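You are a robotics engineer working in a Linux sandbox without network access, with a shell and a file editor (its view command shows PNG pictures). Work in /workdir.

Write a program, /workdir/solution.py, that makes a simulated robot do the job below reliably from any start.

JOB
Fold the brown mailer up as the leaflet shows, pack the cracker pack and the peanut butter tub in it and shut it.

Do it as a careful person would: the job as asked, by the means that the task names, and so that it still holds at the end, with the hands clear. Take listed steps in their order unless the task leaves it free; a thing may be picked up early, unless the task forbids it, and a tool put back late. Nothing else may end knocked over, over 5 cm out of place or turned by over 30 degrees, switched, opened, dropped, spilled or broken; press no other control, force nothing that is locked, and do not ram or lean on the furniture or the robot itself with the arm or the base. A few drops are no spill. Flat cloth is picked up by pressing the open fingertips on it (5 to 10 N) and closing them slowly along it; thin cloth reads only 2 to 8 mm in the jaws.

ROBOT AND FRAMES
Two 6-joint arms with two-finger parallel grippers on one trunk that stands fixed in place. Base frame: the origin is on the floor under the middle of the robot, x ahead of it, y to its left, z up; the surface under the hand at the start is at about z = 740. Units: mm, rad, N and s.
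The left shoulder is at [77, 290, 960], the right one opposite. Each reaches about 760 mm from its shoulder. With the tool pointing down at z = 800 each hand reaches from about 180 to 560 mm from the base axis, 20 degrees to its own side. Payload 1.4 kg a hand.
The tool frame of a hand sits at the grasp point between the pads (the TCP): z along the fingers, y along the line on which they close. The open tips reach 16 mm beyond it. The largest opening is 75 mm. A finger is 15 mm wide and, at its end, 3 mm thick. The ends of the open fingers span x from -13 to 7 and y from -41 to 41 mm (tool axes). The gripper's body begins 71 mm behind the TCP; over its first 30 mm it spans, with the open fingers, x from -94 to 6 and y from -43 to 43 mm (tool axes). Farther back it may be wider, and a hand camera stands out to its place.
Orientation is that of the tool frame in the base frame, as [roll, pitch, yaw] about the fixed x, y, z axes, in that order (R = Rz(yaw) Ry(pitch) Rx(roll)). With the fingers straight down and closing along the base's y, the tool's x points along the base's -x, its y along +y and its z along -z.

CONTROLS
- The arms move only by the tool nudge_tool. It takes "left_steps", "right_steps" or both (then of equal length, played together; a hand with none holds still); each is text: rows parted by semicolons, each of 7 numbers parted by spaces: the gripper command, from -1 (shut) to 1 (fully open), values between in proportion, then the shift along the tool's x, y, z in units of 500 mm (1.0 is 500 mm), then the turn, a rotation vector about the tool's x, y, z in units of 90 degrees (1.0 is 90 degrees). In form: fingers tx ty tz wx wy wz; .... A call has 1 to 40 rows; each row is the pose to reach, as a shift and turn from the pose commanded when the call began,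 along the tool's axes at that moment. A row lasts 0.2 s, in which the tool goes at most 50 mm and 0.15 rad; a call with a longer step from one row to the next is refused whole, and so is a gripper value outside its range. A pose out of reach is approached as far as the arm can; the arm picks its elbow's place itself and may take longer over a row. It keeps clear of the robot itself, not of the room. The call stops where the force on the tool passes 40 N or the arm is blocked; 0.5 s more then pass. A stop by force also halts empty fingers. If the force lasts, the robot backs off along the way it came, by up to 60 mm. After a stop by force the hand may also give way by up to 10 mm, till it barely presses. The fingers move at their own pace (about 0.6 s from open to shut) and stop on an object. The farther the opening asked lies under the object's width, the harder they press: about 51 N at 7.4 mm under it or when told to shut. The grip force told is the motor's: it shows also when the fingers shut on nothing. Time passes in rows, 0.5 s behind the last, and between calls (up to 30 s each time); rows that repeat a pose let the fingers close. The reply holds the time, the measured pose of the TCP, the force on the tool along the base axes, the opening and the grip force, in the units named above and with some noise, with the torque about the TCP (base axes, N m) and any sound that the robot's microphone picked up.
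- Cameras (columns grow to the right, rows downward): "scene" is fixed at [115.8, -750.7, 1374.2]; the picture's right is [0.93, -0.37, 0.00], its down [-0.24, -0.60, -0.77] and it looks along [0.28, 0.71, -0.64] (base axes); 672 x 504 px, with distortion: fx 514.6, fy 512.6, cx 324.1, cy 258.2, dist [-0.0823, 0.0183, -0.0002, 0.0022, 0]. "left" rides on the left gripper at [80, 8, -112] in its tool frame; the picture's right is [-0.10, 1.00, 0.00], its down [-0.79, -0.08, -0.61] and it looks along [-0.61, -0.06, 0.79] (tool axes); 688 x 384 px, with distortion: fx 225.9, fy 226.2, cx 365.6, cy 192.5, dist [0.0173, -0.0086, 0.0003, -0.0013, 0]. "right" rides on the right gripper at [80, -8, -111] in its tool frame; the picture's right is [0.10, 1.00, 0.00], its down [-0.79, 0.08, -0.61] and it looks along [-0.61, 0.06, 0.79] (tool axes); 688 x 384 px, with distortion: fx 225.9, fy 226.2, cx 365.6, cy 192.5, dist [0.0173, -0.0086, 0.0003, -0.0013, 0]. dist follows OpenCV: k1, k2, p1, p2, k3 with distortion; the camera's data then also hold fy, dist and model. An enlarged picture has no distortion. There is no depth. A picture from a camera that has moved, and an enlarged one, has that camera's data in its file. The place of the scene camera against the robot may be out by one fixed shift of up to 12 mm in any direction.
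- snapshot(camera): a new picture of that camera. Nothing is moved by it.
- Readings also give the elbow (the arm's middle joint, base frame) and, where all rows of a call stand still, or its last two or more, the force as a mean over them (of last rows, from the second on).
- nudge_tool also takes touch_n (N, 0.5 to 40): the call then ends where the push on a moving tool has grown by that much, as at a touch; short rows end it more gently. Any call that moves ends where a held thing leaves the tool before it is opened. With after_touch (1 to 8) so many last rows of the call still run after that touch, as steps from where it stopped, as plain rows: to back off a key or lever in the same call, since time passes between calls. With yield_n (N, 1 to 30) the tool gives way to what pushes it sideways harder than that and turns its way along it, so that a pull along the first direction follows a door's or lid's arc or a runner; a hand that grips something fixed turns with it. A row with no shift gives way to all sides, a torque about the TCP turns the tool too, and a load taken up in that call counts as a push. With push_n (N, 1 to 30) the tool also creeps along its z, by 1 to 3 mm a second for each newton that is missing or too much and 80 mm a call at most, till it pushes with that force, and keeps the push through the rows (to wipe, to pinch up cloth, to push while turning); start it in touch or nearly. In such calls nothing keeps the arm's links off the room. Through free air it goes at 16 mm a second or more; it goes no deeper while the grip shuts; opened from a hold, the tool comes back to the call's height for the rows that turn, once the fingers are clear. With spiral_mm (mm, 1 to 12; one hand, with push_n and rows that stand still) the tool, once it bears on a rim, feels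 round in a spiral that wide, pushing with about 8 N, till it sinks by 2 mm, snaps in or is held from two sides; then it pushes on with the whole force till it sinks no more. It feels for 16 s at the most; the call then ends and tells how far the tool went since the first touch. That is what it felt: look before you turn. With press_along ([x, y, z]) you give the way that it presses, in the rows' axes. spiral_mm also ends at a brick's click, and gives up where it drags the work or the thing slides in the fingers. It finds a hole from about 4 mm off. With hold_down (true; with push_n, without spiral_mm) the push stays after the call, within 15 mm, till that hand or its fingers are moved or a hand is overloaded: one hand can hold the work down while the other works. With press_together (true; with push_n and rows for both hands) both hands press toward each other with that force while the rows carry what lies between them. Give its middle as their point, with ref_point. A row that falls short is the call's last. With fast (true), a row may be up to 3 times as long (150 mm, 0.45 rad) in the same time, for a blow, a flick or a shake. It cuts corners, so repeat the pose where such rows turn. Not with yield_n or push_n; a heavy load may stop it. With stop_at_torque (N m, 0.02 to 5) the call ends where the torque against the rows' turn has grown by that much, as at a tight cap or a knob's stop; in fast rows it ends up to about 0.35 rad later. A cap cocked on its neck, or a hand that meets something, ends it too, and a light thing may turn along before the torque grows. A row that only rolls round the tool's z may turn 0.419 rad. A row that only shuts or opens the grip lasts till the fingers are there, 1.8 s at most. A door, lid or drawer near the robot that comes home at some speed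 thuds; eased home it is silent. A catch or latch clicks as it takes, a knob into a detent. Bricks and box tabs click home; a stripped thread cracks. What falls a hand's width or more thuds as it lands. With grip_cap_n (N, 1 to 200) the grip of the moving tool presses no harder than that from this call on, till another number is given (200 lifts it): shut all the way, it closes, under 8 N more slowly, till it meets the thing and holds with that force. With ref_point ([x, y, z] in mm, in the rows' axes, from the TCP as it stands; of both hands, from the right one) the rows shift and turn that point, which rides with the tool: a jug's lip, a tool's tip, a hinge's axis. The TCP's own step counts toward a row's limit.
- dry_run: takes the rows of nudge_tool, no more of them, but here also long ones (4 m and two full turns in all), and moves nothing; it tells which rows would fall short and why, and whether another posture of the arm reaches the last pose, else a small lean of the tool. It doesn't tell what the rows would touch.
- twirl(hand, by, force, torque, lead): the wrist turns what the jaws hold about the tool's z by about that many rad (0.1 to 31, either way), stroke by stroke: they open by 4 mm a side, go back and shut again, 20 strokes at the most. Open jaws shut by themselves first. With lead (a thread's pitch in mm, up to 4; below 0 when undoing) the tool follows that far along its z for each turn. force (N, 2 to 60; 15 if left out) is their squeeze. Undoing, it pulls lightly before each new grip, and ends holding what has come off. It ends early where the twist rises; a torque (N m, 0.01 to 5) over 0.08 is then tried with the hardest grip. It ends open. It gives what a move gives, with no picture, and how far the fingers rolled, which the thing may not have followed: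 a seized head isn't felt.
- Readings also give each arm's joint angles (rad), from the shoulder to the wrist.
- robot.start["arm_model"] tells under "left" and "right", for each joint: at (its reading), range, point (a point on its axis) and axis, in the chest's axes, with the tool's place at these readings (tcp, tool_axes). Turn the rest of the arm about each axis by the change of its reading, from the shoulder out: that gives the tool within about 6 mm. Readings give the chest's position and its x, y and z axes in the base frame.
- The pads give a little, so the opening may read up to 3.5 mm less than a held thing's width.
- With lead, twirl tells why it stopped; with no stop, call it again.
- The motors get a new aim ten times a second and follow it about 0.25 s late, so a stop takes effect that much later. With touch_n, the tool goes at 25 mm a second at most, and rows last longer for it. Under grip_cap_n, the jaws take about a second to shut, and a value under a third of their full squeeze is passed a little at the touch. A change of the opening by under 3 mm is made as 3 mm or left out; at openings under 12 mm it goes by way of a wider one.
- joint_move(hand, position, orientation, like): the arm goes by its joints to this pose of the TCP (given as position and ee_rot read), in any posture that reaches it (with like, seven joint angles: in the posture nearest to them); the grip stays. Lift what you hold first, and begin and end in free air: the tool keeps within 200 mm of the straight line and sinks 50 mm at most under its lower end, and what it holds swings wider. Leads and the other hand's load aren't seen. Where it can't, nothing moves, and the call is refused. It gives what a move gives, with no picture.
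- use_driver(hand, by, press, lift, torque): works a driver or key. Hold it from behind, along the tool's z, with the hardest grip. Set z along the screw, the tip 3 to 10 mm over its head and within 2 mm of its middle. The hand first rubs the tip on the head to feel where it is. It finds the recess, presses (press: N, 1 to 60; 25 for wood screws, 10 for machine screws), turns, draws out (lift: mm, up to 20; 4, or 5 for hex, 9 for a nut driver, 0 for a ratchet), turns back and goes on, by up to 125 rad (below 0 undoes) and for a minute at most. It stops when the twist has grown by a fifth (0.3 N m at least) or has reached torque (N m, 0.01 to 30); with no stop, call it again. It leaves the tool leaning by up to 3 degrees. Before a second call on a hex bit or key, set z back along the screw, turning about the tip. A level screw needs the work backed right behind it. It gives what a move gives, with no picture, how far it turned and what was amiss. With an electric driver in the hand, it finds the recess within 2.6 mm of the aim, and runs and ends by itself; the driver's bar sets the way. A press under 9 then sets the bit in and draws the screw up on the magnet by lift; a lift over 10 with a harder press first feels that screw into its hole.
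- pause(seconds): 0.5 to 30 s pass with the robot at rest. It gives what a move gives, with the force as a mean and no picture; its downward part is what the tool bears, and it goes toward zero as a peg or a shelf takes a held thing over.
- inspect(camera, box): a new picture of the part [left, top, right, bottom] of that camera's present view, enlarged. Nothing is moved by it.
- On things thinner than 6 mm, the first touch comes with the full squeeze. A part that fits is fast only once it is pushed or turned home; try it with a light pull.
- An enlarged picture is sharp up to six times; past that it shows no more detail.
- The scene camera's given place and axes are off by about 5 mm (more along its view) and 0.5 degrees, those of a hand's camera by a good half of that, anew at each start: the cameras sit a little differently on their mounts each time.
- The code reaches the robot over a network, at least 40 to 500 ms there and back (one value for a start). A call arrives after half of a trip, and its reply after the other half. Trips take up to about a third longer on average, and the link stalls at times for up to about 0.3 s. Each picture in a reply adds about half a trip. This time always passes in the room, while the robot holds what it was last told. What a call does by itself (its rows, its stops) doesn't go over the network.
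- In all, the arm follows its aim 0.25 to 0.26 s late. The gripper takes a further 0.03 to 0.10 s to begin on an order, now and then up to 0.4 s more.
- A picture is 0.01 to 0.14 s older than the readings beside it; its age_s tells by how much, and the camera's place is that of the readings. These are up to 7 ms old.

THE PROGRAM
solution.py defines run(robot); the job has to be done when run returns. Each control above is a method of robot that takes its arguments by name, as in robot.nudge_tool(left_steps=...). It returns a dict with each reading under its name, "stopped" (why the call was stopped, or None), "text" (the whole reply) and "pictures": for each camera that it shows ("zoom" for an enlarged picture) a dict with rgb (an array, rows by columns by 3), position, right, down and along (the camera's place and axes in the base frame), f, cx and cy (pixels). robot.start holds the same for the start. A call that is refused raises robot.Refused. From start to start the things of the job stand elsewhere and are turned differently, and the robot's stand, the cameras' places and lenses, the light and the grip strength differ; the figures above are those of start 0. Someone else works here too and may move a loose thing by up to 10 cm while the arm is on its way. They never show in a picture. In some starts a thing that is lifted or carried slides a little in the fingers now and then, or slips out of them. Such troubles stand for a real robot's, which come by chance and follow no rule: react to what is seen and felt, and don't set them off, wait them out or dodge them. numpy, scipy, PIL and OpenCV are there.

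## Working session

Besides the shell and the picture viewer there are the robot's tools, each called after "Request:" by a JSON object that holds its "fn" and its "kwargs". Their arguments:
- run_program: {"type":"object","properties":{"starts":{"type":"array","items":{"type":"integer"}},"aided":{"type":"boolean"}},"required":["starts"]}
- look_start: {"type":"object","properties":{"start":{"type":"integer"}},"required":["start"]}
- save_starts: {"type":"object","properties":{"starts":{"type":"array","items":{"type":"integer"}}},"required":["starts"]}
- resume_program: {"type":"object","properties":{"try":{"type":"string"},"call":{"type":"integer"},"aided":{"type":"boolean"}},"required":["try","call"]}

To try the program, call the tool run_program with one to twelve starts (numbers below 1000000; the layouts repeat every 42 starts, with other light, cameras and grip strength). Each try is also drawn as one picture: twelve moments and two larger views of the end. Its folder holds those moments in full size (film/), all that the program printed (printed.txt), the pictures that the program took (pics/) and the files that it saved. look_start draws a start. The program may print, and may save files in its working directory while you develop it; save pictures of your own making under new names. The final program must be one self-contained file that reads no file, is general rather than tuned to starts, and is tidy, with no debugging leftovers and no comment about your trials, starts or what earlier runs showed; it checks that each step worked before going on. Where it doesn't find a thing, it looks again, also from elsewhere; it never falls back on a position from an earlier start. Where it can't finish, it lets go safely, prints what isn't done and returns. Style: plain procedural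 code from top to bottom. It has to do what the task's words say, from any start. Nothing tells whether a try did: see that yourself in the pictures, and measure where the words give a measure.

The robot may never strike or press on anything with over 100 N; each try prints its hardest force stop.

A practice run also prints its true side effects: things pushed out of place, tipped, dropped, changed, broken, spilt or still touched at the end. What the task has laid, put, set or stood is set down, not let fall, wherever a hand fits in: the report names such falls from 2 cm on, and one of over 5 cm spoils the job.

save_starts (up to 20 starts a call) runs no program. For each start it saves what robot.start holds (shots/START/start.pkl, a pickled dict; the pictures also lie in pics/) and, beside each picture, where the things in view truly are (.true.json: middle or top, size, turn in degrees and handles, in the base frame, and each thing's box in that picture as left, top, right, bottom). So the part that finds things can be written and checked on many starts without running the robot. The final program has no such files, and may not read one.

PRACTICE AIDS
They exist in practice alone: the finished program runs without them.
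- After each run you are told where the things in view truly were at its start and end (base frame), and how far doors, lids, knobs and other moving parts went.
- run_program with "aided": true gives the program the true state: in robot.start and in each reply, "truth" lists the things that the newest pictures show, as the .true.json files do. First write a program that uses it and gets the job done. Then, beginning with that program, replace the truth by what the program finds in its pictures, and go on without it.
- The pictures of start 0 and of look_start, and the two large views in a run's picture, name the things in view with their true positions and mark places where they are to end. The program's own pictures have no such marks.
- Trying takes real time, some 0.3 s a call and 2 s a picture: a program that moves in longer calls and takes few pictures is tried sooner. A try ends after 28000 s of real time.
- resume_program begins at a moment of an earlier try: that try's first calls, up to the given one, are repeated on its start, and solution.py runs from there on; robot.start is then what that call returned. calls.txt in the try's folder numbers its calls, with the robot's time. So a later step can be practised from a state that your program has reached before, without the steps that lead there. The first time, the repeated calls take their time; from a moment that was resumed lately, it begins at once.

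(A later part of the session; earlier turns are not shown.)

Request:
{"fn": "resume_program", "kwargs": {"try": "020_start16", "call": 35, "aided": true}}

```text
start 16: the program ran to its end; ended at 81 s after 15 calls; force stops 0; side effects: taster is still touched; picture: runs/021_start16/film.png
truly, at the start (base frame, mm): brown mailer middle [317.0, -63.0, 741.0], turned -121.0 degrees; cracker pack middle [428.0, -468.0, 749.0], turned 176.0 degrees; brown mailer inside top [321.0, -65.0, 743.0], turned -121.0 degrees; peanut butter tub middle [460.0, 274.0, 752.0], turned -111.0 degrees; brown mailer left front ear middle [302.0, 104.0, 741.0], turned to -0.0 degrees (shut 90.0, open 0.0); brown mailer left outer wall middle [392.0, 60.0, 741.0], turned to 0.0 degrees (shut 90.0, open 0.0); brown mailer left wall top middle [411.0, 92.0, 741.0], turned to 0.0 degrees (shut 90.0, open 0.0); brown mailer left inner wall middle [431.0, 124.0, 741.0], turned to 0.0 degrees (shut 90.0, open 0.0); brown mailer front wall middle [231.0, -10.0, 741.0], turned to 0.0 degrees (shut 90.0, open 0.0); brown mailer right outer wall middle [243.0, -185.0, 741.0], turned to 0.0 degrees (shut 90.0, open 0.0); brown mailer right back ear middle [333.0, -230.0, 741.0], turned to 0.0 degrees (shut 90.0, open 0.0); brown mailer left back ear middle [473.0, 1.0, 741.0], turned to 0.0 degrees (shut 90.0, open 0.0); brown mailer right wall top middle [223.0, -217.0, 741.0], turned to 0.0 degrees (shut 90.0, open 0.0); brown mailer right inner wall middle [204.0, -249.0, 741.0], turned to 0.0 degrees (shut 90.0, open 0.0); brown mailer right front ear middle [162.0, -126.0, 741.0], turned to -0.0 degrees (shut 90.0, open 0.0); brown mailer back wall middle [404.0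, -115.0, 741.0], turned to -0.0 degrees (shut 90.0, open 0.0)
truly, at the end (base frame, mm): brown mailer middle [341.0, -42.0, 741.0], turned -92.0 degrees; cracker pack middle [428.0, -468.0, 749.0], turned 176.0 degrees; brown mailer inside top [345.0, -43.0, 743.0], turned -92.0 degrees; peanut butter tub middle [460.0, 274.0, 752.0], turned -111.0 degrees; brown mailer front wall middle [240.0, -39.0, 742.0], turned to 0.2 degrees (shut 90.0, open 0.0); brown mailer right back ear middle [436.0, -172.0, 763.0], turned to 46.8 degrees (shut 90.0, open 0.0); brown mailer right inner wall middle [333.0, -260.0, 742.0], turned to 0.0 degrees (shut 90.0, open 0.0); brown mailer right wall top middle [334.0, -223.0, 742.0], turned to 0.1 degrees (shut 90.0, open 0.0); brown mailer back wall middle [442.0, -46.0, 741.0], turned to 0.0 degrees (shut 90.0, open 0.0); brown mailer right outer wall middle [336.0, -185.0, 742.0], turned to 0.0 degrees (shut 90.0, open 0.0); brown mailer left outer wall middle [347.0, 101.0, 742.0], turned to 0.0 degrees (shut 90.0, open 0.0); brown mailer right lid wing middle [538.0, -173.0, 742.0], turned to 0.1 degrees (shut 90.0, open 0.0); brown mailer left front ear middle [247.0, 96.0, 742.0], turned to 0.0 degrees (shut 90.0, open 0.0); brown mailer right front ear middle [236.0, -173.0, 742.0], turned to 0.0 degrees (shut 90.0, open 0.0); brown mailer left back ear middle [446.0, 89.0, 742.0], turned to 0.1 degrees (shut 90.0, open 0.0); brown mailer left wall top middle [348.0, 138.0, 742.0], turned to 0.3 degrees (shut 90.0, open 0.0)
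truly, parts that move: brown mailer left front ear turns from 90 (shut) to 0 (open) degrees: -0 at the start, -0 to -0 on the way, 0 at the end; brown mailer left outer wall turns from 90 (shut) to 0 (open) degrees: 0 at the start, 0 to 0 on the way, 0 at the end; brown mailer left wall top turns from 90 (shut) to 0 (open) degrees: 0 at the start, 0 to 0.3 on the way, 0.3 at the end; brown mailer left inner wall turns from 90 (shut) to 0 (open) degrees: 0 at the start, 0 to 0 on the way, -0 at the end; brown mailer front wall turns from 90 (shut) to 0 (open) degrees: 0 at the start, 0 to 0.2 on the way, 0.2 at the end; brown mailer right outer wall turns from 90 (shut) to 0 (open) degrees: 0 at the start, 0 to 0 on the way, 0 at the end; brown mailer right back ear turns from 90 (shut) to 0 (open) degrees: 0 at the start, 0 to 106.7 on the way, 46.8 at the end; brown mailer left back ear turns from 90 (shut) to 0 (open) degrees: 0 at the start, 0 to 0.1 on the way, 0.1 at the end
hold c38 box [333. -42.  -7.]  rbe=14 l[-2.9  0.6  3.2]
in c39 box [333. -42.  -7.]  rbe=44 r[114.8 117.3   3.7]
in c40 box [333. -42.  -7.]  rbe=50 r[114.4 109.4   3.5]
arc 20 [-0.5 -7.3  8.7] c41 box [333. -42.  -7.]  rbe=53 r[113.6 107.3   5.1]
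arc 35 [ -2.8 -12.2  16.1] c42 box [333. -42.  -7.]  B=4 rbe=55 r[111.8 108.2   9.1]
arc 55 [ -9.4 -18.8  23.8] c43 box [333. -42.  -7.]  B=6 rbe=59 r[108.6 108.8  14. ]
arc 80 [-3.4 -6.5  6.8] c44 box [333. -42.  -7.]  rbe=107 r[84.9 94.5 40.3]
arc 100 [-1.8 -6.   5.7] c45 box [333. -42.  -7.]  rbe=106 r[67.1 94.  42.8]
arc 115 [-2.3 -4.1  4.8] c46 box [333. -42.  -7.]  rbe=94 r[55.3 92.1 41. ]
PEEK  c48 box [333. -42.  -7.]  rbe=94
MARK b125 call 48 t=77
released c49 box [341. -42.  -2.]  rbe=47 r[119.4 199.2  43.3]
PEEK  c50 box [341. -42.  -2.]  rbe=47
MARK back call 50 t=81
```

```bash
cd /workdir; ls; ls src dev runs; wc -l src/* dev/*.py
```

```text
dev
pics
runs
shots
solution.py
src
start0
dev:
build.sh
cal1.py
cal2.py
cal3.py
cal_013_start1.pkl
cal_013_start13.pkl
cal_013_start3.pkl
e1.py
hooks.py
lib0.py
mont.py
mos.py
rect.py
t_find.py
tools.py

runs:
002_start0
003_start0
004_start13
005_start1
006_start1
007_start1
008_start1
009_start1
010_start1
011_start1
012_start1
013_start1
013_start13
013_start3
014_start16
015_start16
016_start16
017_start16
018_start16
019_start16
020_start16
021_start16

src:
a_geom.py
b_model.py
c_vision.py
d_arm.py
e_look.py
f_hands.py
g_survey.py
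   56 src/a_geom.py
  140 src/b_model.py
  166 src/c_vision.py
  171 src/d_arm.py
  131 src/e_look.py
   49 src/f_hands.py
   57 src/g_survey.py
   31 dev/cal1.py
   58 dev/cal2.py
   55 dev/cal3.py
   21 dev/e1.py
  110 dev/hooks.py
  147 dev/lib0.py
   13 dev/mont.py
   16 dev/mos.py
   16 dev/rect.py
   18 dev/t_find.py
   31 dev/tools.py
 1286 total
```

```bash
cd /workdir; cat src/a_geom.py src/b_model.py src/c_vision.py
```

```text
import cv2
import numpy as np
from scipy.spatial.transform import Rotation

HANDS = ('left', 'right')
SIDE = {'left': 1.0, 'right': -1.0}
TABLE = 740.0
DOWN = np.diag([-1.0, 1.0, -1.0])
TIP = np.array([-3.0, 0.0, 16.0])
state = {}


# ---------------------------------------------------------------- poses

def pose(position=(0, 0, 0), rotation=np.eye(3)):
    T = np.eye(4)
    T[:3, :3], T[:3, 3] = rotation, position
    return T


def turn(axes, *degrees):
    """Rotation about the fixed axes named, in that order."""
    return Rotation.from_euler(axes, degrees if len(axes) > 1 else degrees[0], degrees=True).as_matrix()


def spin(vector):
    return cv2.Rodrigues(np.asarray(vector, float))[0]


def rotvec(R):
    return Rotation.from_matrix(R).as_rotvec()


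def inverse(T):
    return pose(-T[:3, :3].T @ T[:3, 3], T[:3, :3].T)


def carry(T, points):
    return np.asarray(points, float) @ T[:3, :3].T + T[:3, 3]


def between(A, B, t):
    return pose(A[:3, 3] + t * (B[:3, 3] - A[:3, 3]), A[:3, :3] @ spin(t * rotvec(A[:3, :3].T @ B[:3, :3])))


def apart(A, B):
    return np.linalg.norm(A[:3, 3] - B[:3, 3]), np.linalg.norm(rotvec(A[:3, :3].T @ B[:3, :3]))


def twist(T):
    return np.r_[T[:3, 3], rotvec(T[:3, :3])]


def untwist(x):
    return pose(x[:3], spin(x[3:6]))


# ---------------------------------------------------------------- the mailer
# Mailer frame: origin under the middle of the floor panel, u towards the lid, v to the left, z up.

CARD = 3.0


def both_halves(half):
    return half + [(u, -v) for u, v in half[::-1]]


def make_panels():
    """name: (parent, point on the crease, its axis, outline in the flat blank)."""
    notch = [(-134.5 + 10.5 * np.cos(a), 10.5 * np.sin(a)) for a in np.radians([15, 45, 70, 90])]
    corner = [(304.7 + 20 * np.sin(a), 72 + 20 * np.cos(a)) for a in np.radians([0, 30, 60, 90])]
    panels = {
        'floor': (None, (0, 0), (0, 0), both_halves([(-66.5, 108.3), (66.5, 108.3)])),
        'front': ('floor', (-66.5, 0), (0, 1), both_halves(notch + [(-134.5, 105), (-66.5, 105)])),
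        'back': ('floor', (66.5, 0), (0, -1), both_halves([(66.5, 105), (135.5, 105)])),
        'lid': ('back', (135.5, 0), (0, -1), both_halves([(135.5, 97), (264, 97)])),
        'flap': ('lid', (264, 0), (0, -1), both_halves([(264, 92)] + corner))}
    ear = [(68.5, 105), (68.5, 162.5), (72.5, 166.5), (117, 166.5), (129.5, 141), (132, 105)]
    inner = [(62.5, 184.1), (60.5, 250), (48, 250), (45.5, 253), (24.5, 253), (22, 250)]
    wing = [(136.5, 97), (138, 106), (143, 117), (152, 128), (165, 139), (178, 148), (191, 156), (235, 156), (256, 97)]
    for hand, s in SIDE.items():
        for name, parent, v, outline in (
                ('front ear', 'front', 105, [(-u, v) for u, v in ear]),
                ('back ear', 'back', 105, ear),
                ('outer', 'floor', 108.3, [(-67.3, 108.3), (-67.3, 177.3), (67.3, 177.3), (67.3, 108.3)]),
                ('top', hand + ' outer', 177.3, [(-62.5, 177.3), (-62.5, 184.1), (62.5, 184.1), (62.5, 177.3)]),
                ('inner', hand + ' top', 184.1, inner + [(-u, v) for u, v in inner[::-1]]),
                ('wing', 'lid', 97, wing)):
            panels[hand + ' ' + name] = (parent, (0, s * v), (s, 0), [(a, s * b) for a, b in outline])
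    return panels


PANELS = make_panels()
NAMES = list(PANELS)
SLOTS = [[(a * 21, b * 99), (a * 49, b * 99), (a * 49, b * 103.5), (a * 21, b * 103.5)] for a in (1, -1) for b in (1, -1)]


def panel_poses(folds):
    """Where each panel is in the mailer frame, for crease angles in degrees."""
    poses = {'floor': np.eye(4)}
    for name in NAMES[1:]:
        parent, point, axis, _ = PANELS[name]
        R, p = spin(np.radians(folds.get(name, 0.0)) * np.r_[axis, 0.0]), np.r_[point, CARD / 2]
        poses[name] = poses[parent] @ pose(p - R @ p, R)
    return poses


def make_rim(spacing=5.0):
    """Points along all panel rims: panel, place, outward normal, and the crease it lies on (0: a cut edge)."""
    rows = []
    for k, name in enumerate(NAMES):
        creases = [(j, PANELS[n]) for j, n in enumerate(NAMES) if j and name in (n, PANELS[n][0])]
        for loop, sign in [(PANELS[name][3], 1)] + [(slot, -1) for slot in SLOTS if k == 0]:
            loop = np.array(loop, float)
            sign *= np.sign(cv2.contourArea(loop.astype(np.float32), oriented=True))
            for a, b in zip(loop, np.roll(loop, -1, 0)):
                length = np.linalg.norm(b - a)
                count = int(round(length / (spacing if len(loop) > 4 or length > 30 else spacing / 2)))
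                normal = sign * np.array([b[1] - a[1], a[0] - b[0]]) / length
                for p in a + np.outer((np.arange(count) + 0.5) / max(count, 1), b - a):
                    on = [j for j, (_, point, axis, _) in creases
                          if abs((p - point) @ normal) < 0.2 and abs(normal @ axis) < 0.01]
                    rows.append(np.r_[k, p, normal, on[0] if on else 0])
    rows = np.array(rows)
    zeros = np.zeros((len(rows), 1))
    return rows[:, 0].astype(int), np.c_[rows[:, 1:3], zeros], np.c_[rows[:, 3:5], zeros], rows[:, 5].astype(int)


def make_sheet():
    """Map of the flat blank, 2 cells a millimetre, holding each panel's number plus one."""
    sheet = np.zeros((1100, 1100), np.uint8)
    for k, name in enumerate(NAMES):
        cv2.fillPoly(sheet, [np.int32((np.array(PANELS[name][3]) + (160, 275)) * 32)], k + 1, shift=4)
    return sheet


RIM_PANEL, RIM_POINT, RIM_NORMAL, RIM_CREASE = make_rim()
SHEET = make_sheet()


def hangs_on(name, crease):
    return name is not None and (name == crease or hangs_on(PANELS[name][0], crease))


def first_hit(eye, points, poses, skip=None):
    """For rays from eye through points: the share of the way at which card is met, and which panel (-1: none)."""
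    nearest, panel = np.full(len(points), np.inf), np.full(len(points), -1)
    for k, name in enumerate(NAMES):
        back = inverse(poses[name])
        e, ray = carry(back, eye), (points - eye) @ back[:3, :3].T
        for level in (0.3, CARD - 0.3):
            t = (level - e[2]) / np.where(np.abs(ray[:, 2]) < 1e-6, 1e-6, ray[:, 2])
            cell = np.clip((e[:2] + t[:, None] * ray[:, :2] + (160, 275)) * 2 + 0.5, 0, 1099).astype(int)
            hit = (SHEET[cell[:, 1], cell[:, 0]] == k + 1) & (t > 0) & (t < nearest)
            if skip is not None:
                hit &= skip != k
            nearest[hit], panel[hit] = t[hit], k
    return nearest, panel


def visible_edges(eye, folds):
    """The rim points that show as edges from eye: panel, place in the blank, and direction in the blank."""
    poses = panel_poses(folds)
    stack = np.array([poses[n] for n in NAMES])
    local_eye = np.array([carry(inverse(T), eye) for T in stack])[RIM_PANEL]
    side_seen = ((local_eye - RIM_POINT) * RIM_NORMAL).sum(1) > 0
    bent = np.array([True] + [abs(folds.get(n, 0.0)) > 40 for n in NAMES[1:]])[RIM_CREASE]
    chosen, points = [], []
    for level, face_seen in ((CARD, local_eye[:, 2] > CARD), (0.0, local_eye[:, 2] < 0)):
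        index = np.nonzero((face_seen | side_seen) & bent & ((RIM_CREASE == 0) | (level == 0)))[0]
        chosen.append(index)
        points.append(RIM_POINT[index] + (0, 0, level))
    chosen, points = np.concatenate(chosen), np.vstack(points)
    panel = RIM_PANEL[chosen]
    placed = np.einsum('nij,nj->ni', stack[panel, :3, :3], points) + stack[panel, :3, 3]
    share = first_hit(eye, placed, poses, skip=panel)[0]
    free = (1 - share) * np.linalg.norm(placed - eye, axis=1) < 1.0
    return panel[free], points[free], np.cross((0, 0, 1), RIM_NORMAL[chosen[free]])


# ---------------------------------------------------------------- the hand

def hand_parts(opening):
    """Corners of the convex pieces of a hand, in its tool frame."""
    def block(x, y, z):
        return [(a, b, c) for a in x for b in y for c in z]

    parts = [block((-94, 7), (-46, 46), (-72, -101)), block((-80, -8), (-35, 35), (-101, -260)),
             block((-10, 105), (-25, 25), (-135, -100))]
    for s in (1, -1):
        def layer(x, thickness, z):
            return block(x, (s * opening / 2, s * (opening / 2 + thickness)), (z,))
        neck, root = layer((-22, 6), 7, -17), layer((-62, 7), 21, -52)
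        parts += [layer((-8, 3), 3, 16) + neck, neck + root, root + layer((-94, 7), 23, -64) + layer((-94, 7), 23, -73)]
    return [np.array(part, float) for part in parts]


# ---------------------------------------------------------------- pictures

def given_pose(picture):
    axes = np.array([picture['right'], picture['down'], picture['along']]).T
    return pose(picture['position'], Rotation.from_matrix(axes).as_matrix())


def prepare(picture):
    """A picture without distortion, with its camera pose, log colours and the slopes of brightness and hue."""
    K = np.array([[picture['f'], 0, picture['cx']], [0, picture.get('fy', picture['f']), picture['cy']], [0, 0, 1.0]])
    rgb = np.ascontiguousarray(picture['rgb'])
    if picture.get('dist') is not None:
        rgb = cv2.undistort(rgb, K, np.array(picture['dist'], float))
    log = np.log(cv2.GaussianBlur(rgb.astype(np.float32), (0, 0), 0.8) + 6)
    hue = log[..., 0] - log[..., 2]
    hidden = cv2.dilate(np.uint8(rgb.max(2) == 0), np.ones((5, 5)))
    layers = [log.mean(2), cv2.GaussianBlur(hue, (0, 0), 0.8)]
    slopes = [cv2.Sobel(a, cv2.CV_32F, dx, 1 - dx, scale=1 / 8) for a in layers for dx in (1, 0)]
    return {'rgb': rgb, 'K': K, 'pose': given_pose(picture), 'log': log, 'hue': hue,
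            'hidden': hidden.astype(np.float32), 'slopes': np.dstack(slopes)}


def hide(view, parts, margin):
    """Marks the pixels covered by convex pieces, given in the camera's frame, as hidden."""
    mask = np.zeros(view['hidden'].shape, np.uint8)
    for corners in parts:
        if corners[:, 2].min() > 8:
            cv2.fillConvexPoly(mask, cv2.convexHull(np.int32(np.clip(pixels(view, corners), -9000, 9000))), 1)
    view['hidden'] = np.maximum(view['hidden'], cv2.dilate(mask, np.ones((2 * margin + 1,) * 2)))


def pixels(view, points):
    """Pixels of points given in the camera's frame."""
    p = points @ view['K'].T
    return p[..., :2] / np.maximum(p[..., 2:], 1.0)


def sample(image, where, outside=0.0):
    where = np.asarray(where, np.float32)
    grid = where if where.ndim == 3 else where[:, None]
    values = cv2.remap(image, grid, None, cv2.INTER_LINEAR, borderValue=(outside,) * 4)
    return values if where.ndim == 3 else values[:, 0]


def edge_strength(view, where, normal):
    """From 0 to 1: how clearly the picture has an edge across normal at these pixels."""
    g = sample(view['slopes'], where)
    nx, ny = normal[:, :1], normal[:, 1:]
    across = np.hypot((g[..., 0] * nx + g[..., 1] * ny) / 0.05, (g[..., 2] * nx + g[..., 3] * ny) / 0.025)
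    along = np.hypot((g[..., 0] * ny - g[..., 1] * nx) / 0.05, (g[..., 2] * ny - g[..., 3] * nx) / 0.025)
    clear = np.maximum(across - 1.5 * along, 0) ** 2
    return clear / (1 + clear) * (1 - sample(view['hidden'], where, 1.0))


def place_edges(view, edges, mailer, folds):
    """Edge points in the mailer's and the camera's frame, their pixels, and their normals in the picture."""
    panel, points, tangents = edges
    poses = panel_poses(folds)
    stack = np.array([poses[n] for n in NAMES])[panel]
    inside = np.einsum('nij,nj->ni', stack[:, :3, :3], points) + stack[:, :3, 3]
    seen = carry(mailer, inside)
    where = pixels(view, seen)
    along = pixels(view, seen + np.einsum('nij,nj->ni', stack[:, :3, :3], tangents) @ mailer[:3, :3].T) - where
    scale = np.maximum(np.linalg.norm(along, axis=1), 1e-9)
    return inside, seen, where, along[:, ::-1] * (1, -1) / scale[:, None], np.minimum(scale, 1.5), poses


def edges_in_view(view, mailer, folds, only=None):
    edges = visible_edges(inverse(mailer)[:3, 3], folds)
    seen, where = place_edges(view, edges, mailer, folds)[1:3]
    keep = (seen[:, 2] > 20) & (sample(view['hidden'], where, 1.0) < 0.5)
    if only is not None:
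        keep &= np.isin(edges[0], [NAMES.index(n) for n in only])
    return [a[keep] for a in edges]


def edge_support(view, mailer, folds, only=None, slack=1.5):
    """Edge strength met by each visible rim point, the weight of each and its panel."""
    edges = edges_in_view(view, mailer, folds, only)
    if not len(edges[0]):
        return np.zeros(0), np.zeros(0), edges[0]
    where, normal, scale = place_edges(view, edges, mailer, folds)[2:5]
    offsets = np.linspace(-slack, slack, 5)[None, :, None]
    return edge_strength(view, where[:, None] + offsets * normal[:, None], normal).max(1), scale, edges[0]


def fit_mailer(view, mailer, folds, free, prior, start, widths=(5, 3, 2, 1.3, 1), only=None):
    """Draws the mailer's rims onto the picture's edges.

    mailer is its expected pose in the camera's frame, free the creases that may change, prior the information
    matrix of the shift, turn and crease angles (degrees). Gives the pose, the folds and the picture's information.
    """
    x = np.array(start, float)
    moved = np.array([[hangs_on(n, crease) for crease in free] for n in NAMES], float).reshape(len(NAMES), -1)
    information = np.zeros_like(prior)

    def current():
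        return mailer @ untwist(x), {**folds, **{n: folds.get(n, 0.0) + d for n, d in zip(free, x[6:])}}

    for width in widths:
        edges = edges_in_view(view, *current(), only)
        if len(edges[0]) < 20:
            break
        offsets = np.arange(-3 * width - 1, 3 * width + 1.01, max(0.5, width / 6))
        for _ in range(3):
            T, now = current()
            inside, seen, where, normal, scale, poses = place_edges(view, edges, T, now)
            strength = edge_strength(view, where[:, None] + offsets[None, :, None] * normal[:, None], normal)
            bell = np.exp(-0.5 * (offsets / width) ** 2)
            belief = strength ** 2 * bell
            total = belief.sum(1) + 1e-9
            shift = belief @ offsets / total
            weight = scale * total / (total + 0.03 * bell.sum()) / (4 * (1 + 0.25 * width ** 2))
            slope = normal * np.diag(view['K'])[:2] / seen[:, 2:]
            slope = np.c_[slope, -(slope * seen[:, :2]).sum(1) / seen[:, 2]] @ T[:3, :3]
            columns = [slope, np.cross(inside, slope)]
            for j, name in enumerate(free):
                axis = poses[name][:3, :3] @ np.r_[PANELS[name][2], 0.0]
                arm = inside - carry(poses[name], np.r_[PANELS[name][1], CARD / 2])
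                columns.append((np.radians(np.cross(axis, arm) * slope).sum(1) * moved[edges[0], j])[:, None])
            J = np.hstack(columns)
            information = J.T @ (J * weight[:, None])
            x += 1.3 * np.linalg.solve(information + prior, J.T @ (weight * shift) - prior @ x)
    return *current(), information


def edge_maps(view, blur):
    """Blurred edge strength for eight directions, stacked one under the other."""
    if ('maps', blur) not in view:
        g, maps = view['slopes'], []
        for a in np.arange(8) * np.pi / 8:
            nx, ny = np.float32([np.cos(a), np.sin(a)])
            across = np.hypot((g[..., 0] * nx + g[..., 1] * ny) / 0.05, (g[..., 2] * nx + g[..., 3] * ny) / 0.025)
            along = np.hypot((g[..., 0] * ny - g[..., 1] * nx) / 0.05, (g[..., 2] * ny - g[..., 3] * nx) / 0.025)
            clear = np.maximum(across - 1.5 * along, 0) ** 2
            strength = (clear / (1 + clear)) ** 2 * (1 - view['hidden'])
            near = cv2.GaussianBlur(cv2.dilate(strength, np.ones((3, 3))), (0, 0), blur)
            maps.append(near - cv2.GaussianBlur(near, (0, 0), 4 * blur))
        view['maps', blur] = maps
    return view['maps', blur]


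def rate_poses(view, mailer, folds, changes, blur):
    """How well the rims meet edges for each change of the mailer's pose (in the mailer's frame)."""
    edges = [a[::2] for a in visible_edges(inverse(mailer)[:3, 3], folds)]
    inside, _, _, normal, scale, _ = place_edges(view, edges, mailer, folds)
    direction = np.int32(np.round(np.arctan2(normal[:, 1], normal[:, 0]) * 8 / np.pi)) % 8
    poses, score = mailer @ np.asarray(changes), np.zeros(len(changes))
    for k, image in enumerate(edge_maps(view, blur)):
        points = inside[direction == k]
        if len(points):
            seen = points @ poses[:, :3, :3].transpose(0, 2, 1) + poses[:, None, :3, 3]
            score += sample(image, pixels(view, seen)) @ scale[direction == k]
    return score


def best_few(scores, places, count, distance):
    chosen = []
    for k in np.argsort(-scores):
        if all(np.linalg.norm(places[k] - places[j]) > distance for j in chosen):
            chosen.append(k)
            if len(chosen) == count:
                break
    return chosen
```

```bash
cd /workdir; cat src/d_arm.py src/e_look.py
```

```text
# ---------------------------------------------------------------- the arms
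# state['x'] holds all that is estimated from pictures, state['P'] its covariance: for each arm its joint offsets,
# sag, joint gains, base and camera mount errors; the scene camera's error; the mailer's x, y and turn.

JOINT_RANGE = np.array([[-2.58, 2.58], [-1.535, 2.059], [0.035, 3.054], [-1.535, 1.535], [0.035, 3.106], [-2.059, 2.059]])
JOINT_STIFFNESS = np.array([80, 80, 80, 10, 10, 10.0])
LINK_WEIGHT = np.array([14.4, 9.6, 4.6, 3.9, 7.8])
WRIST_TO_TCP = np.array([44.0, 0.0, 166.3])
BLOCK = {'left': slice(0, 30), 'right': slice(30, 60), 'scene': slice(60, 66), 'mailer': slice(66, 69)}
MM_DEG = np.array([1, 1, 1, np.pi / 180, np.pi / 180, np.pi / 180])
ARM_MEAN = np.r_[np.zeros(6), 0, 0.05, 0.12, 0.4, 0.4, 0.4, np.zeros(18)]
ARM_SPREAD = np.r_[1, 1.5, 1.5, 3, 2.5, 3.5, 0.01, 0.08, 0.1, 0.4, 0.6, 0.6, 0.5, 0.4, 0.6, 0.6, 0.4, 0.2,
                   4, 4, 3, 0.4, 0.7, 0.1, 2, 2, 2, 0.3, 0.3, 0.3]


class Failure(Exception):
    pass


def arm_chain(hand, q):
    """The tool's pose at joint angles q, with a point on each joint's axis and that axis."""
    s = SIDE[hand]
    R, p, points, axes = np.eye(3), np.array([60, 300 * s, 960.0]), [], []
    for link, axis, angle in (((0, 0, 0), (0, 0, -s), q[0]), ((20, 0, 0), (0, 1, 0), q[1]),
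                              ((0, 0, 264), (0, 1, 0), q[2]), ((-60, 0, 245), (0, 1, 0), q[3] - np.pi / 2),
                              ((74, 0, 0), (0, 0, s), q[4] - np.pi / 2), ((0, 0, 0), (-s, 0, 0), q[5])):
        p = p + R @ link
        points.append(p)
        axes.append(R @ axis)
        R = R @ spin(np.multiply(axis, angle))
    R = R @ [[0, 0, 1], [0, 1, 0], [-1, 0, 0]]
    return pose(p + R @ WRIST_TO_TCP, R), np.array(points), np.array(axes)


def joints_for(hand, T):
    """Joint angles that give the tool pose T; beyond the arm's length, the elbow comes out beyond its range."""
    s = SIDE[hand]
    wrist = T[:3, 3] - T[:3, :3] @ WRIST_TO_TCP - (60, 300 * s, 960)
    heading = np.arctan2(wrist[1], wrist[0])
    R = spin([0, 0, -heading]) @ T[:3, :3]
    pitch, swing = np.arctan2(-R[2, 2], R[0, 2]), np.arcsin(np.clip(R[1, 2], -1, 1))
    across = (spin([0, pitch, 0]) @ spin([0, 0, swing])).T @ R[:, 1]
    out, up = np.hypot(*wrist[:2]) - 20 - 74 * np.cos(pitch), wrist[2] + 74 * np.sin(pitch)
    upper, fore = 264.0, np.hypot(245, 60)
    bend = (out ** 2 + up ** 2 - upper ** 2 - fore ** 2) / (2 * upper * fore)
    elbow = np.arccos(np.clip(bend, -1, 1))
    shoulder = np.arctan2(out, up) - np.arctan2(fore * np.sin(elbow), upper + fore * np.cos(elbow))
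    elbow += np.arctan2(60, 245) if bend < 0.995 else -bend
    return np.array([-s * heading, shoulder, elbow, pitch - shoulder - elbow + np.pi / 2, np.pi / 2 + s * swing,
                     -s * np.arctan2(across[2], across[1])])


def joint_margin(hand, T):
    q = joints_for(hand, T)
    return min((q - JOINT_RANGE[:, 0]).min(), (JOINT_RANGE[:, 1] - q).min())


def joint_errors(hand, q, errors):
    T, p, axes = arm_chain(hand, q)
    centres = np.array([(p[1] + p[2]) / 2, (p[2] + p[3]) / 2, (p[3] + p[4]) / 2, p[4], carry(T, (-30, 0, -100))])
    lever = (centres[None] - p[:, None]) / 1000
    load = np.triu(lever[..., 0] * axes[:, 1:2] - lever[..., 1] * axes[:, :1], -1) @ LINK_WEIGHT
    return np.radians(errors[0] + errors[1] * load + errors[2] * (q - (0.5, 0.5, 1.5, 0.8, 1.5, 0.5)))


def base_error(hand, errors):
    base = pose((60, 300 * SIDE[hand], 960))
    return base @ untwist(errors[3] * MM_DEG) @ inverse(base)


def true_tool(hand, reading, x=None):
    """Where the tool truly is when the robot reads this pose."""
    errors, q = (state['x'] if x is None else x)[BLOCK[hand]].reshape(5, 6), joints_for(hand, reading)
    return base_error(hand, errors) @ arm_chain(hand, q + joint_errors(hand, q, errors))[0]


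def reading_for(hand, T):
    """The pose to command so that the tool truly gets to T."""
    errors = state['x'][BLOCK[hand]].reshape(5, 6)
    goal = joints_for(hand, inverse(base_error(hand, errors)) @ T)
    q = goal - joint_errors(hand, goal - joint_errors(hand, goal, errors), errors)
    return arm_chain(hand, np.clip(q, JOINT_RANGE[:, 0] + 0.015, JOINT_RANGE[:, 1] - 0.015))[0]


def pressing(hand, T, force):
    """The pose to aim at so that the soft arm, with its tip held at T, pushes with this force (base axes)."""
    q = joints_for(hand, T)
    _, points, axes = arm_chain(hand, q)
    torques = np.cross(axes, (carry(T, TIP) - points) / 1000) @ force
    return arm_chain(hand, q + torques / JOINT_STIFFNESS)[0]


def reading(hand):
    reply = state['reply']
    return pose(reply[hand + '_position'], Rotation.from_euler('xyz', reply[hand + '_ee_rot']).as_matrix())


def tool(hand):
    return true_tool(hand, reading(hand))


def aimed(hand):
    return true_tool(hand, state['command'][hand])


def begin(robot):
    state.update(robot=robot, reply=robot.start, grip={hand: 1.0 for hand in HANDS}, folds={},
                 x=np.r_[ARM_MEAN, ARM_MEAN, np.zeros(6), 360, 0, 0], random=np.random.default_rng(0),
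                 P=np.diag(np.r_[ARM_SPREAD, ARM_SPREAD, 8, 8, 8, 0.5, 0.5, 0.5, 70, 90, 30] ** 2))
    state['command'] = {hand: reading(hand) for hand in HANDS}
    state['mount'] = {hand: inverse(reading(hand)) @ given_pose(robot.start['pictures'][hand]) for hand in HANDS}


# ---------------------------------------------------------------- moving

def plan_rows(paths, step):
    """Commands, one a row, that take the hands together through their lists of true poses."""
    rows, at = {hand: [] for hand in paths}, {hand: aimed(hand) for hand in paths}
    for k in range(max(len(path) for path in paths.values())):
        to = {hand: path[min(k, len(path) - 1)] for hand, path in paths.items()}
        gaps = np.array([apart(at[hand], to[hand]) for hand in paths])
        count = max(1, int(np.ceil((gaps / (step, min(0.13, step / 150))).max() - 0.01)))
        for hand in paths:
            rows[hand] += [reading_for(hand, between(at[hand], to[hand], (i + 1) / count)) for i in range(count)]
        at = to
    return rows


def within_row_limits(rows):
    """The same rows with more in between wherever a step is too long."""
    lines = {hand: [state['command'][hand]] + rows[hand] for hand in rows}
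    result = {hand: [] for hand in rows}
    for k in range(len(next(iter(rows.values())))):
        count = int(max(np.divide(apart(*line[k:k + 2]), (48, 0.145)).max() for line in lines.values())) + 1
        for hand, line in lines.items():
            result[hand] += [between(line[k], line[k + 1], (i + 1) / count) for i in range(count)]
    return result


def move(paths, step=40.0, grip=None, **options):
    """Plays true poses (a pose or a list of them for each hand named). Gives False if the robot stopped early."""
    paths = {hand: path if isinstance(path, list) else [path] for hand, path in paths.items()}
    rows = within_row_limits(plan_rows(paths, step))
    count = len(next(iter(rows.values())))
    for first in range(0, count, 40):
        steps = {}
        for hand in rows:
            if grip is not None:
                state['grip'][hand] = np.clip(grip / 37.5 - 1, -1, 1)
            back = inverse(state['command'][hand])
            numbers = [np.r_[state['grip'][hand], twist(back @ T) / np.repeat([500, np.pi / 2], 3)]
                       for T in rows[hand][first:first + 40]]
            steps[hand + '_steps'] = '; '.join(' '.join('%.5f' % n for n in row) for row in numbers)
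        reply = state['reply'] = state['robot'].nudge_tool(**steps, **options)
        lost = reply['stopped'] or 'out of reach' in reply['text']
        for hand in rows:
            state['command'][hand] = reading(hand) if lost else rows[hand][min(first + 40, count) - 1]
        if reply['stopped']:
            return False
    return True


def settle(goals, tolerance=1.5, tries=3):
    """Works off the joints' friction: corrects the aim till the fingertips stand at their goals."""
    for _ in range(tries):
        misses = {hand: carry(goal, TIP) - carry(tool(hand), TIP) for hand, goal in goals.items()}
        off = {hand: miss for hand, miss in misses.items() if np.linalg.norm(miss) > tolerance}
        if not off:
            return
        move({hand: pose(0.8 * np.clip(miss, -8, 8)) @ aimed(hand) for hand, miss in off.items()})

# ---------------------------------------------------------------- keeping track of the mailer

def mailer_pose(x=None):
    east, north, heading = (state['x'] if x is None else x)[BLOCK['mailer']]
    return pose((east, north, TABLE), spin([0, 0, np.radians(heading)]))


def camera_pose(view, x=None):
    x, camera = state['x'] if x is None else x, view['camera']
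    if camera == 'scene':
        return view['pose'] @ untwist(x[BLOCK['scene']] * MM_DEG)
    mount = state['mount'][camera]
    return true_tool(camera, view['pose'] @ inverse(mount), x) @ mount @ untwist(x[BLOCK[camera]][24:] * MM_DEG)


def mailer_in(view, x=None):
    return inverse(camera_pose(view, x)) @ mailer_pose(x)


def arm_parts(hand):
    """Convex pieces of a whole arm, in the base frame."""
    T = tool(hand)
    points = arm_chain(hand, joints_for(hand, T))[1]
    cube = np.array([(a, b, c) for a in (-1, 1) for b in (-1, 1) for c in (-1, 1)]) * 38.0
    links = [np.vstack([a + cube, b + cube]) for a, b in zip(points[:4], points[1:5])]
    return [carry(T, part) for part in hand_parts(state['reply'][hand + '_opening'])] + links


def open_view(picture, camera):
    """A prepared picture in which the robot's own parts are marked as hidden."""
    view = dict(prepare(picture), camera=camera)
    back = inverse(camera_pose(view))
    for hand in HANDS:
        if hand == camera:
            mount = inverse(state['mount'][hand])
            parts = [carry(mount, part) for part in hand_parts(state['reply'][hand + '_opening'])]
        else:
            parts = [carry(back, part) for part in arm_parts(hand)]
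        hide(view, parts, int(view['K'][0, 0] / (32 if hand == camera else 100)))
    return view


def take_view(camera):
    return open_view(state['robot'].snapshot(camera=camera)['pictures'][camera], camera)


def expectation(view):
    """The mailer's expected pose in the camera's frame, its slopes by the estimate, and the covariance of its error."""
    x, expected = state['x'], mailer_in(view)
    slopes = np.zeros((6, len(x)))
    for k in np.r_[BLOCK[view['camera']], BLOCK['mailer']]:
        slopes[:, k] = twist(inverse(expected) @ mailer_in(view, x + 0.01 * (np.arange(len(x)) == k))) / 0.01
    noise = np.diag((np.array([0.4, 0.4, 0.4, 0.05, 0.05, 0.05]) * MM_DEG) ** 2)
    if view['camera'] != 'scene':
        wrist = np.vstack([np.cross(np.eye(3), -inverse(expected)[:3, 3]).T, np.eye(3)])
        noise += wrist @ wrist.T * np.radians(0.2) ** 2
    return expected, slopes, slopes @ state['P'] @ slopes.T + noise


def search_poses(view, expected, folds, spread, count=3):
    """The few most promising shifts and turns of the mailer within a wide spread."""
    root, random = np.linalg.cholesky(spread), state['random']
    points, shrink = random.normal(size=(3000, 6)) * 1.2, 0.3
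    for blur in (7, 4, 2):
        changes = np.tile(np.eye(4), (len(points), 1, 1))
        changes[:, :3, 3], changes[:, :3, :3] = points @ root.T[:, :3], Rotation.from_rotvec(points @ root.T[:, 3:]).as_matrix()
        scores = rate_poses(view, expected, folds, changes, blur)
        scores = scores / (abs(scores).max() + 1e-9) - 0.006 * (points ** 2).sum(1)
        if blur > 2:
            points = np.repeat(points[np.argsort(-scores)[:40]], 40, axis=0) + shrink * random.normal(size=(1600, 6))
            shrink *= 0.4
    return points[best_few(scores, points, count, 0.6)] @ root.T


def match_view(view, doubts=None):
    """Fits the mailer to a view. doubts: the creases to be measured, each with the spread of its angle."""
    doubts, folds = doubts or {}, state['folds']
    expected, slopes, spread = expectation(view)
    prior = np.diag(np.r_[np.zeros(6), [d ** -2.0 for d in doubts.values()]])
    prior[:6, :6] = np.linalg.inv(spread)
    blur = view['K'][0, 0] * np.sqrt(np.trace(spread[:3, :3])) / np.linalg.norm(expected[:3, 3])
    starts = [np.zeros(6)] + (list(search_poses(view, expected, folds, spread)) if blur > 4 else [])
    matches = []
    for start in starts:
        found, angles, information = fit_mailer(view, expected, folds, list(doubts), prior,
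                                                np.r_[start, np.zeros(len(doubts))])
        strength, weight, panel = edge_support(view, found, angles)
        change = twist(inverse(expected) @ found)
        surprise = change @ prior[:6, :6] @ change
        matches.append({'score': strength @ weight - 0.5 * surprise, 'support': strength @ weight / (weight.sum() + 10),
                        'surprise': surprise, 'pose': found, 'folds': angles, 'change': change, 'slopes': slopes,
                        'spread': spread, 'left_over': np.linalg.inv(information + prior), 'doubts': doubts})
    return max(matches, key=lambda match: match['score'])


def absorb(match):
    """Takes a match into the estimate."""
    gain = state['P'] @ match['slopes'].T @ np.linalg.inv(match['spread'])
    state['x'] = state['x'] + gain @ match['change']
    state['P'] = state['P'] - gain @ (match['spread'] - match['left_over'][:6, :6]) @ gain.T
    state['folds'] = match['folds']


def loosen(shift, degrees):
    """The mailer may have moved by about this much."""
    block = BLOCK['mailer']
    state['P'][block, block] += np.diag([shift ** 2, shift ** 2, degrees ** 2])


def forget_mailer(place, spread):
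    block = BLOCK['mailer']
    state['x'][block], state['P'][block], state['P'][:, block] = place, 0, 0
    state['P'][block, block] = np.diag(np.square(spread))


def search_blank(view):
    """The best match of the flat blank anywhere in front of the robot, and the place that it started from."""
    grid = np.array([(x, y) for x in range(230, 500, 10) for y in range(-230, 231, 10)], float)
    found = []
    for heading in range(-56, 57, 7):
        forget_mailer((360, 0, heading), (1, 1, 1))
        changes = inverse(mailer_pose()) @ [pose((x, y, TABLE), mailer_pose()[:3, :3]) for x, y in grid]
        scores = rate_poses(view, mailer_in(view), {}, changes, 6)
        found += [(scores[k], *grid[k], heading) for k in best_few(scores, grid, 3, 35)]
    found = np.array(found)
    matches = []
    for k in best_few(found[:, 0], found[:, 1:] * (1, 1, 3), 5, 40):
        forget_mailer(found[k, 1:], (18, 18, 5))
        matches.append((match_view(view), found[k, 1:]))
    return max(matches, key=lambda pair: pair[0]['score'])
```

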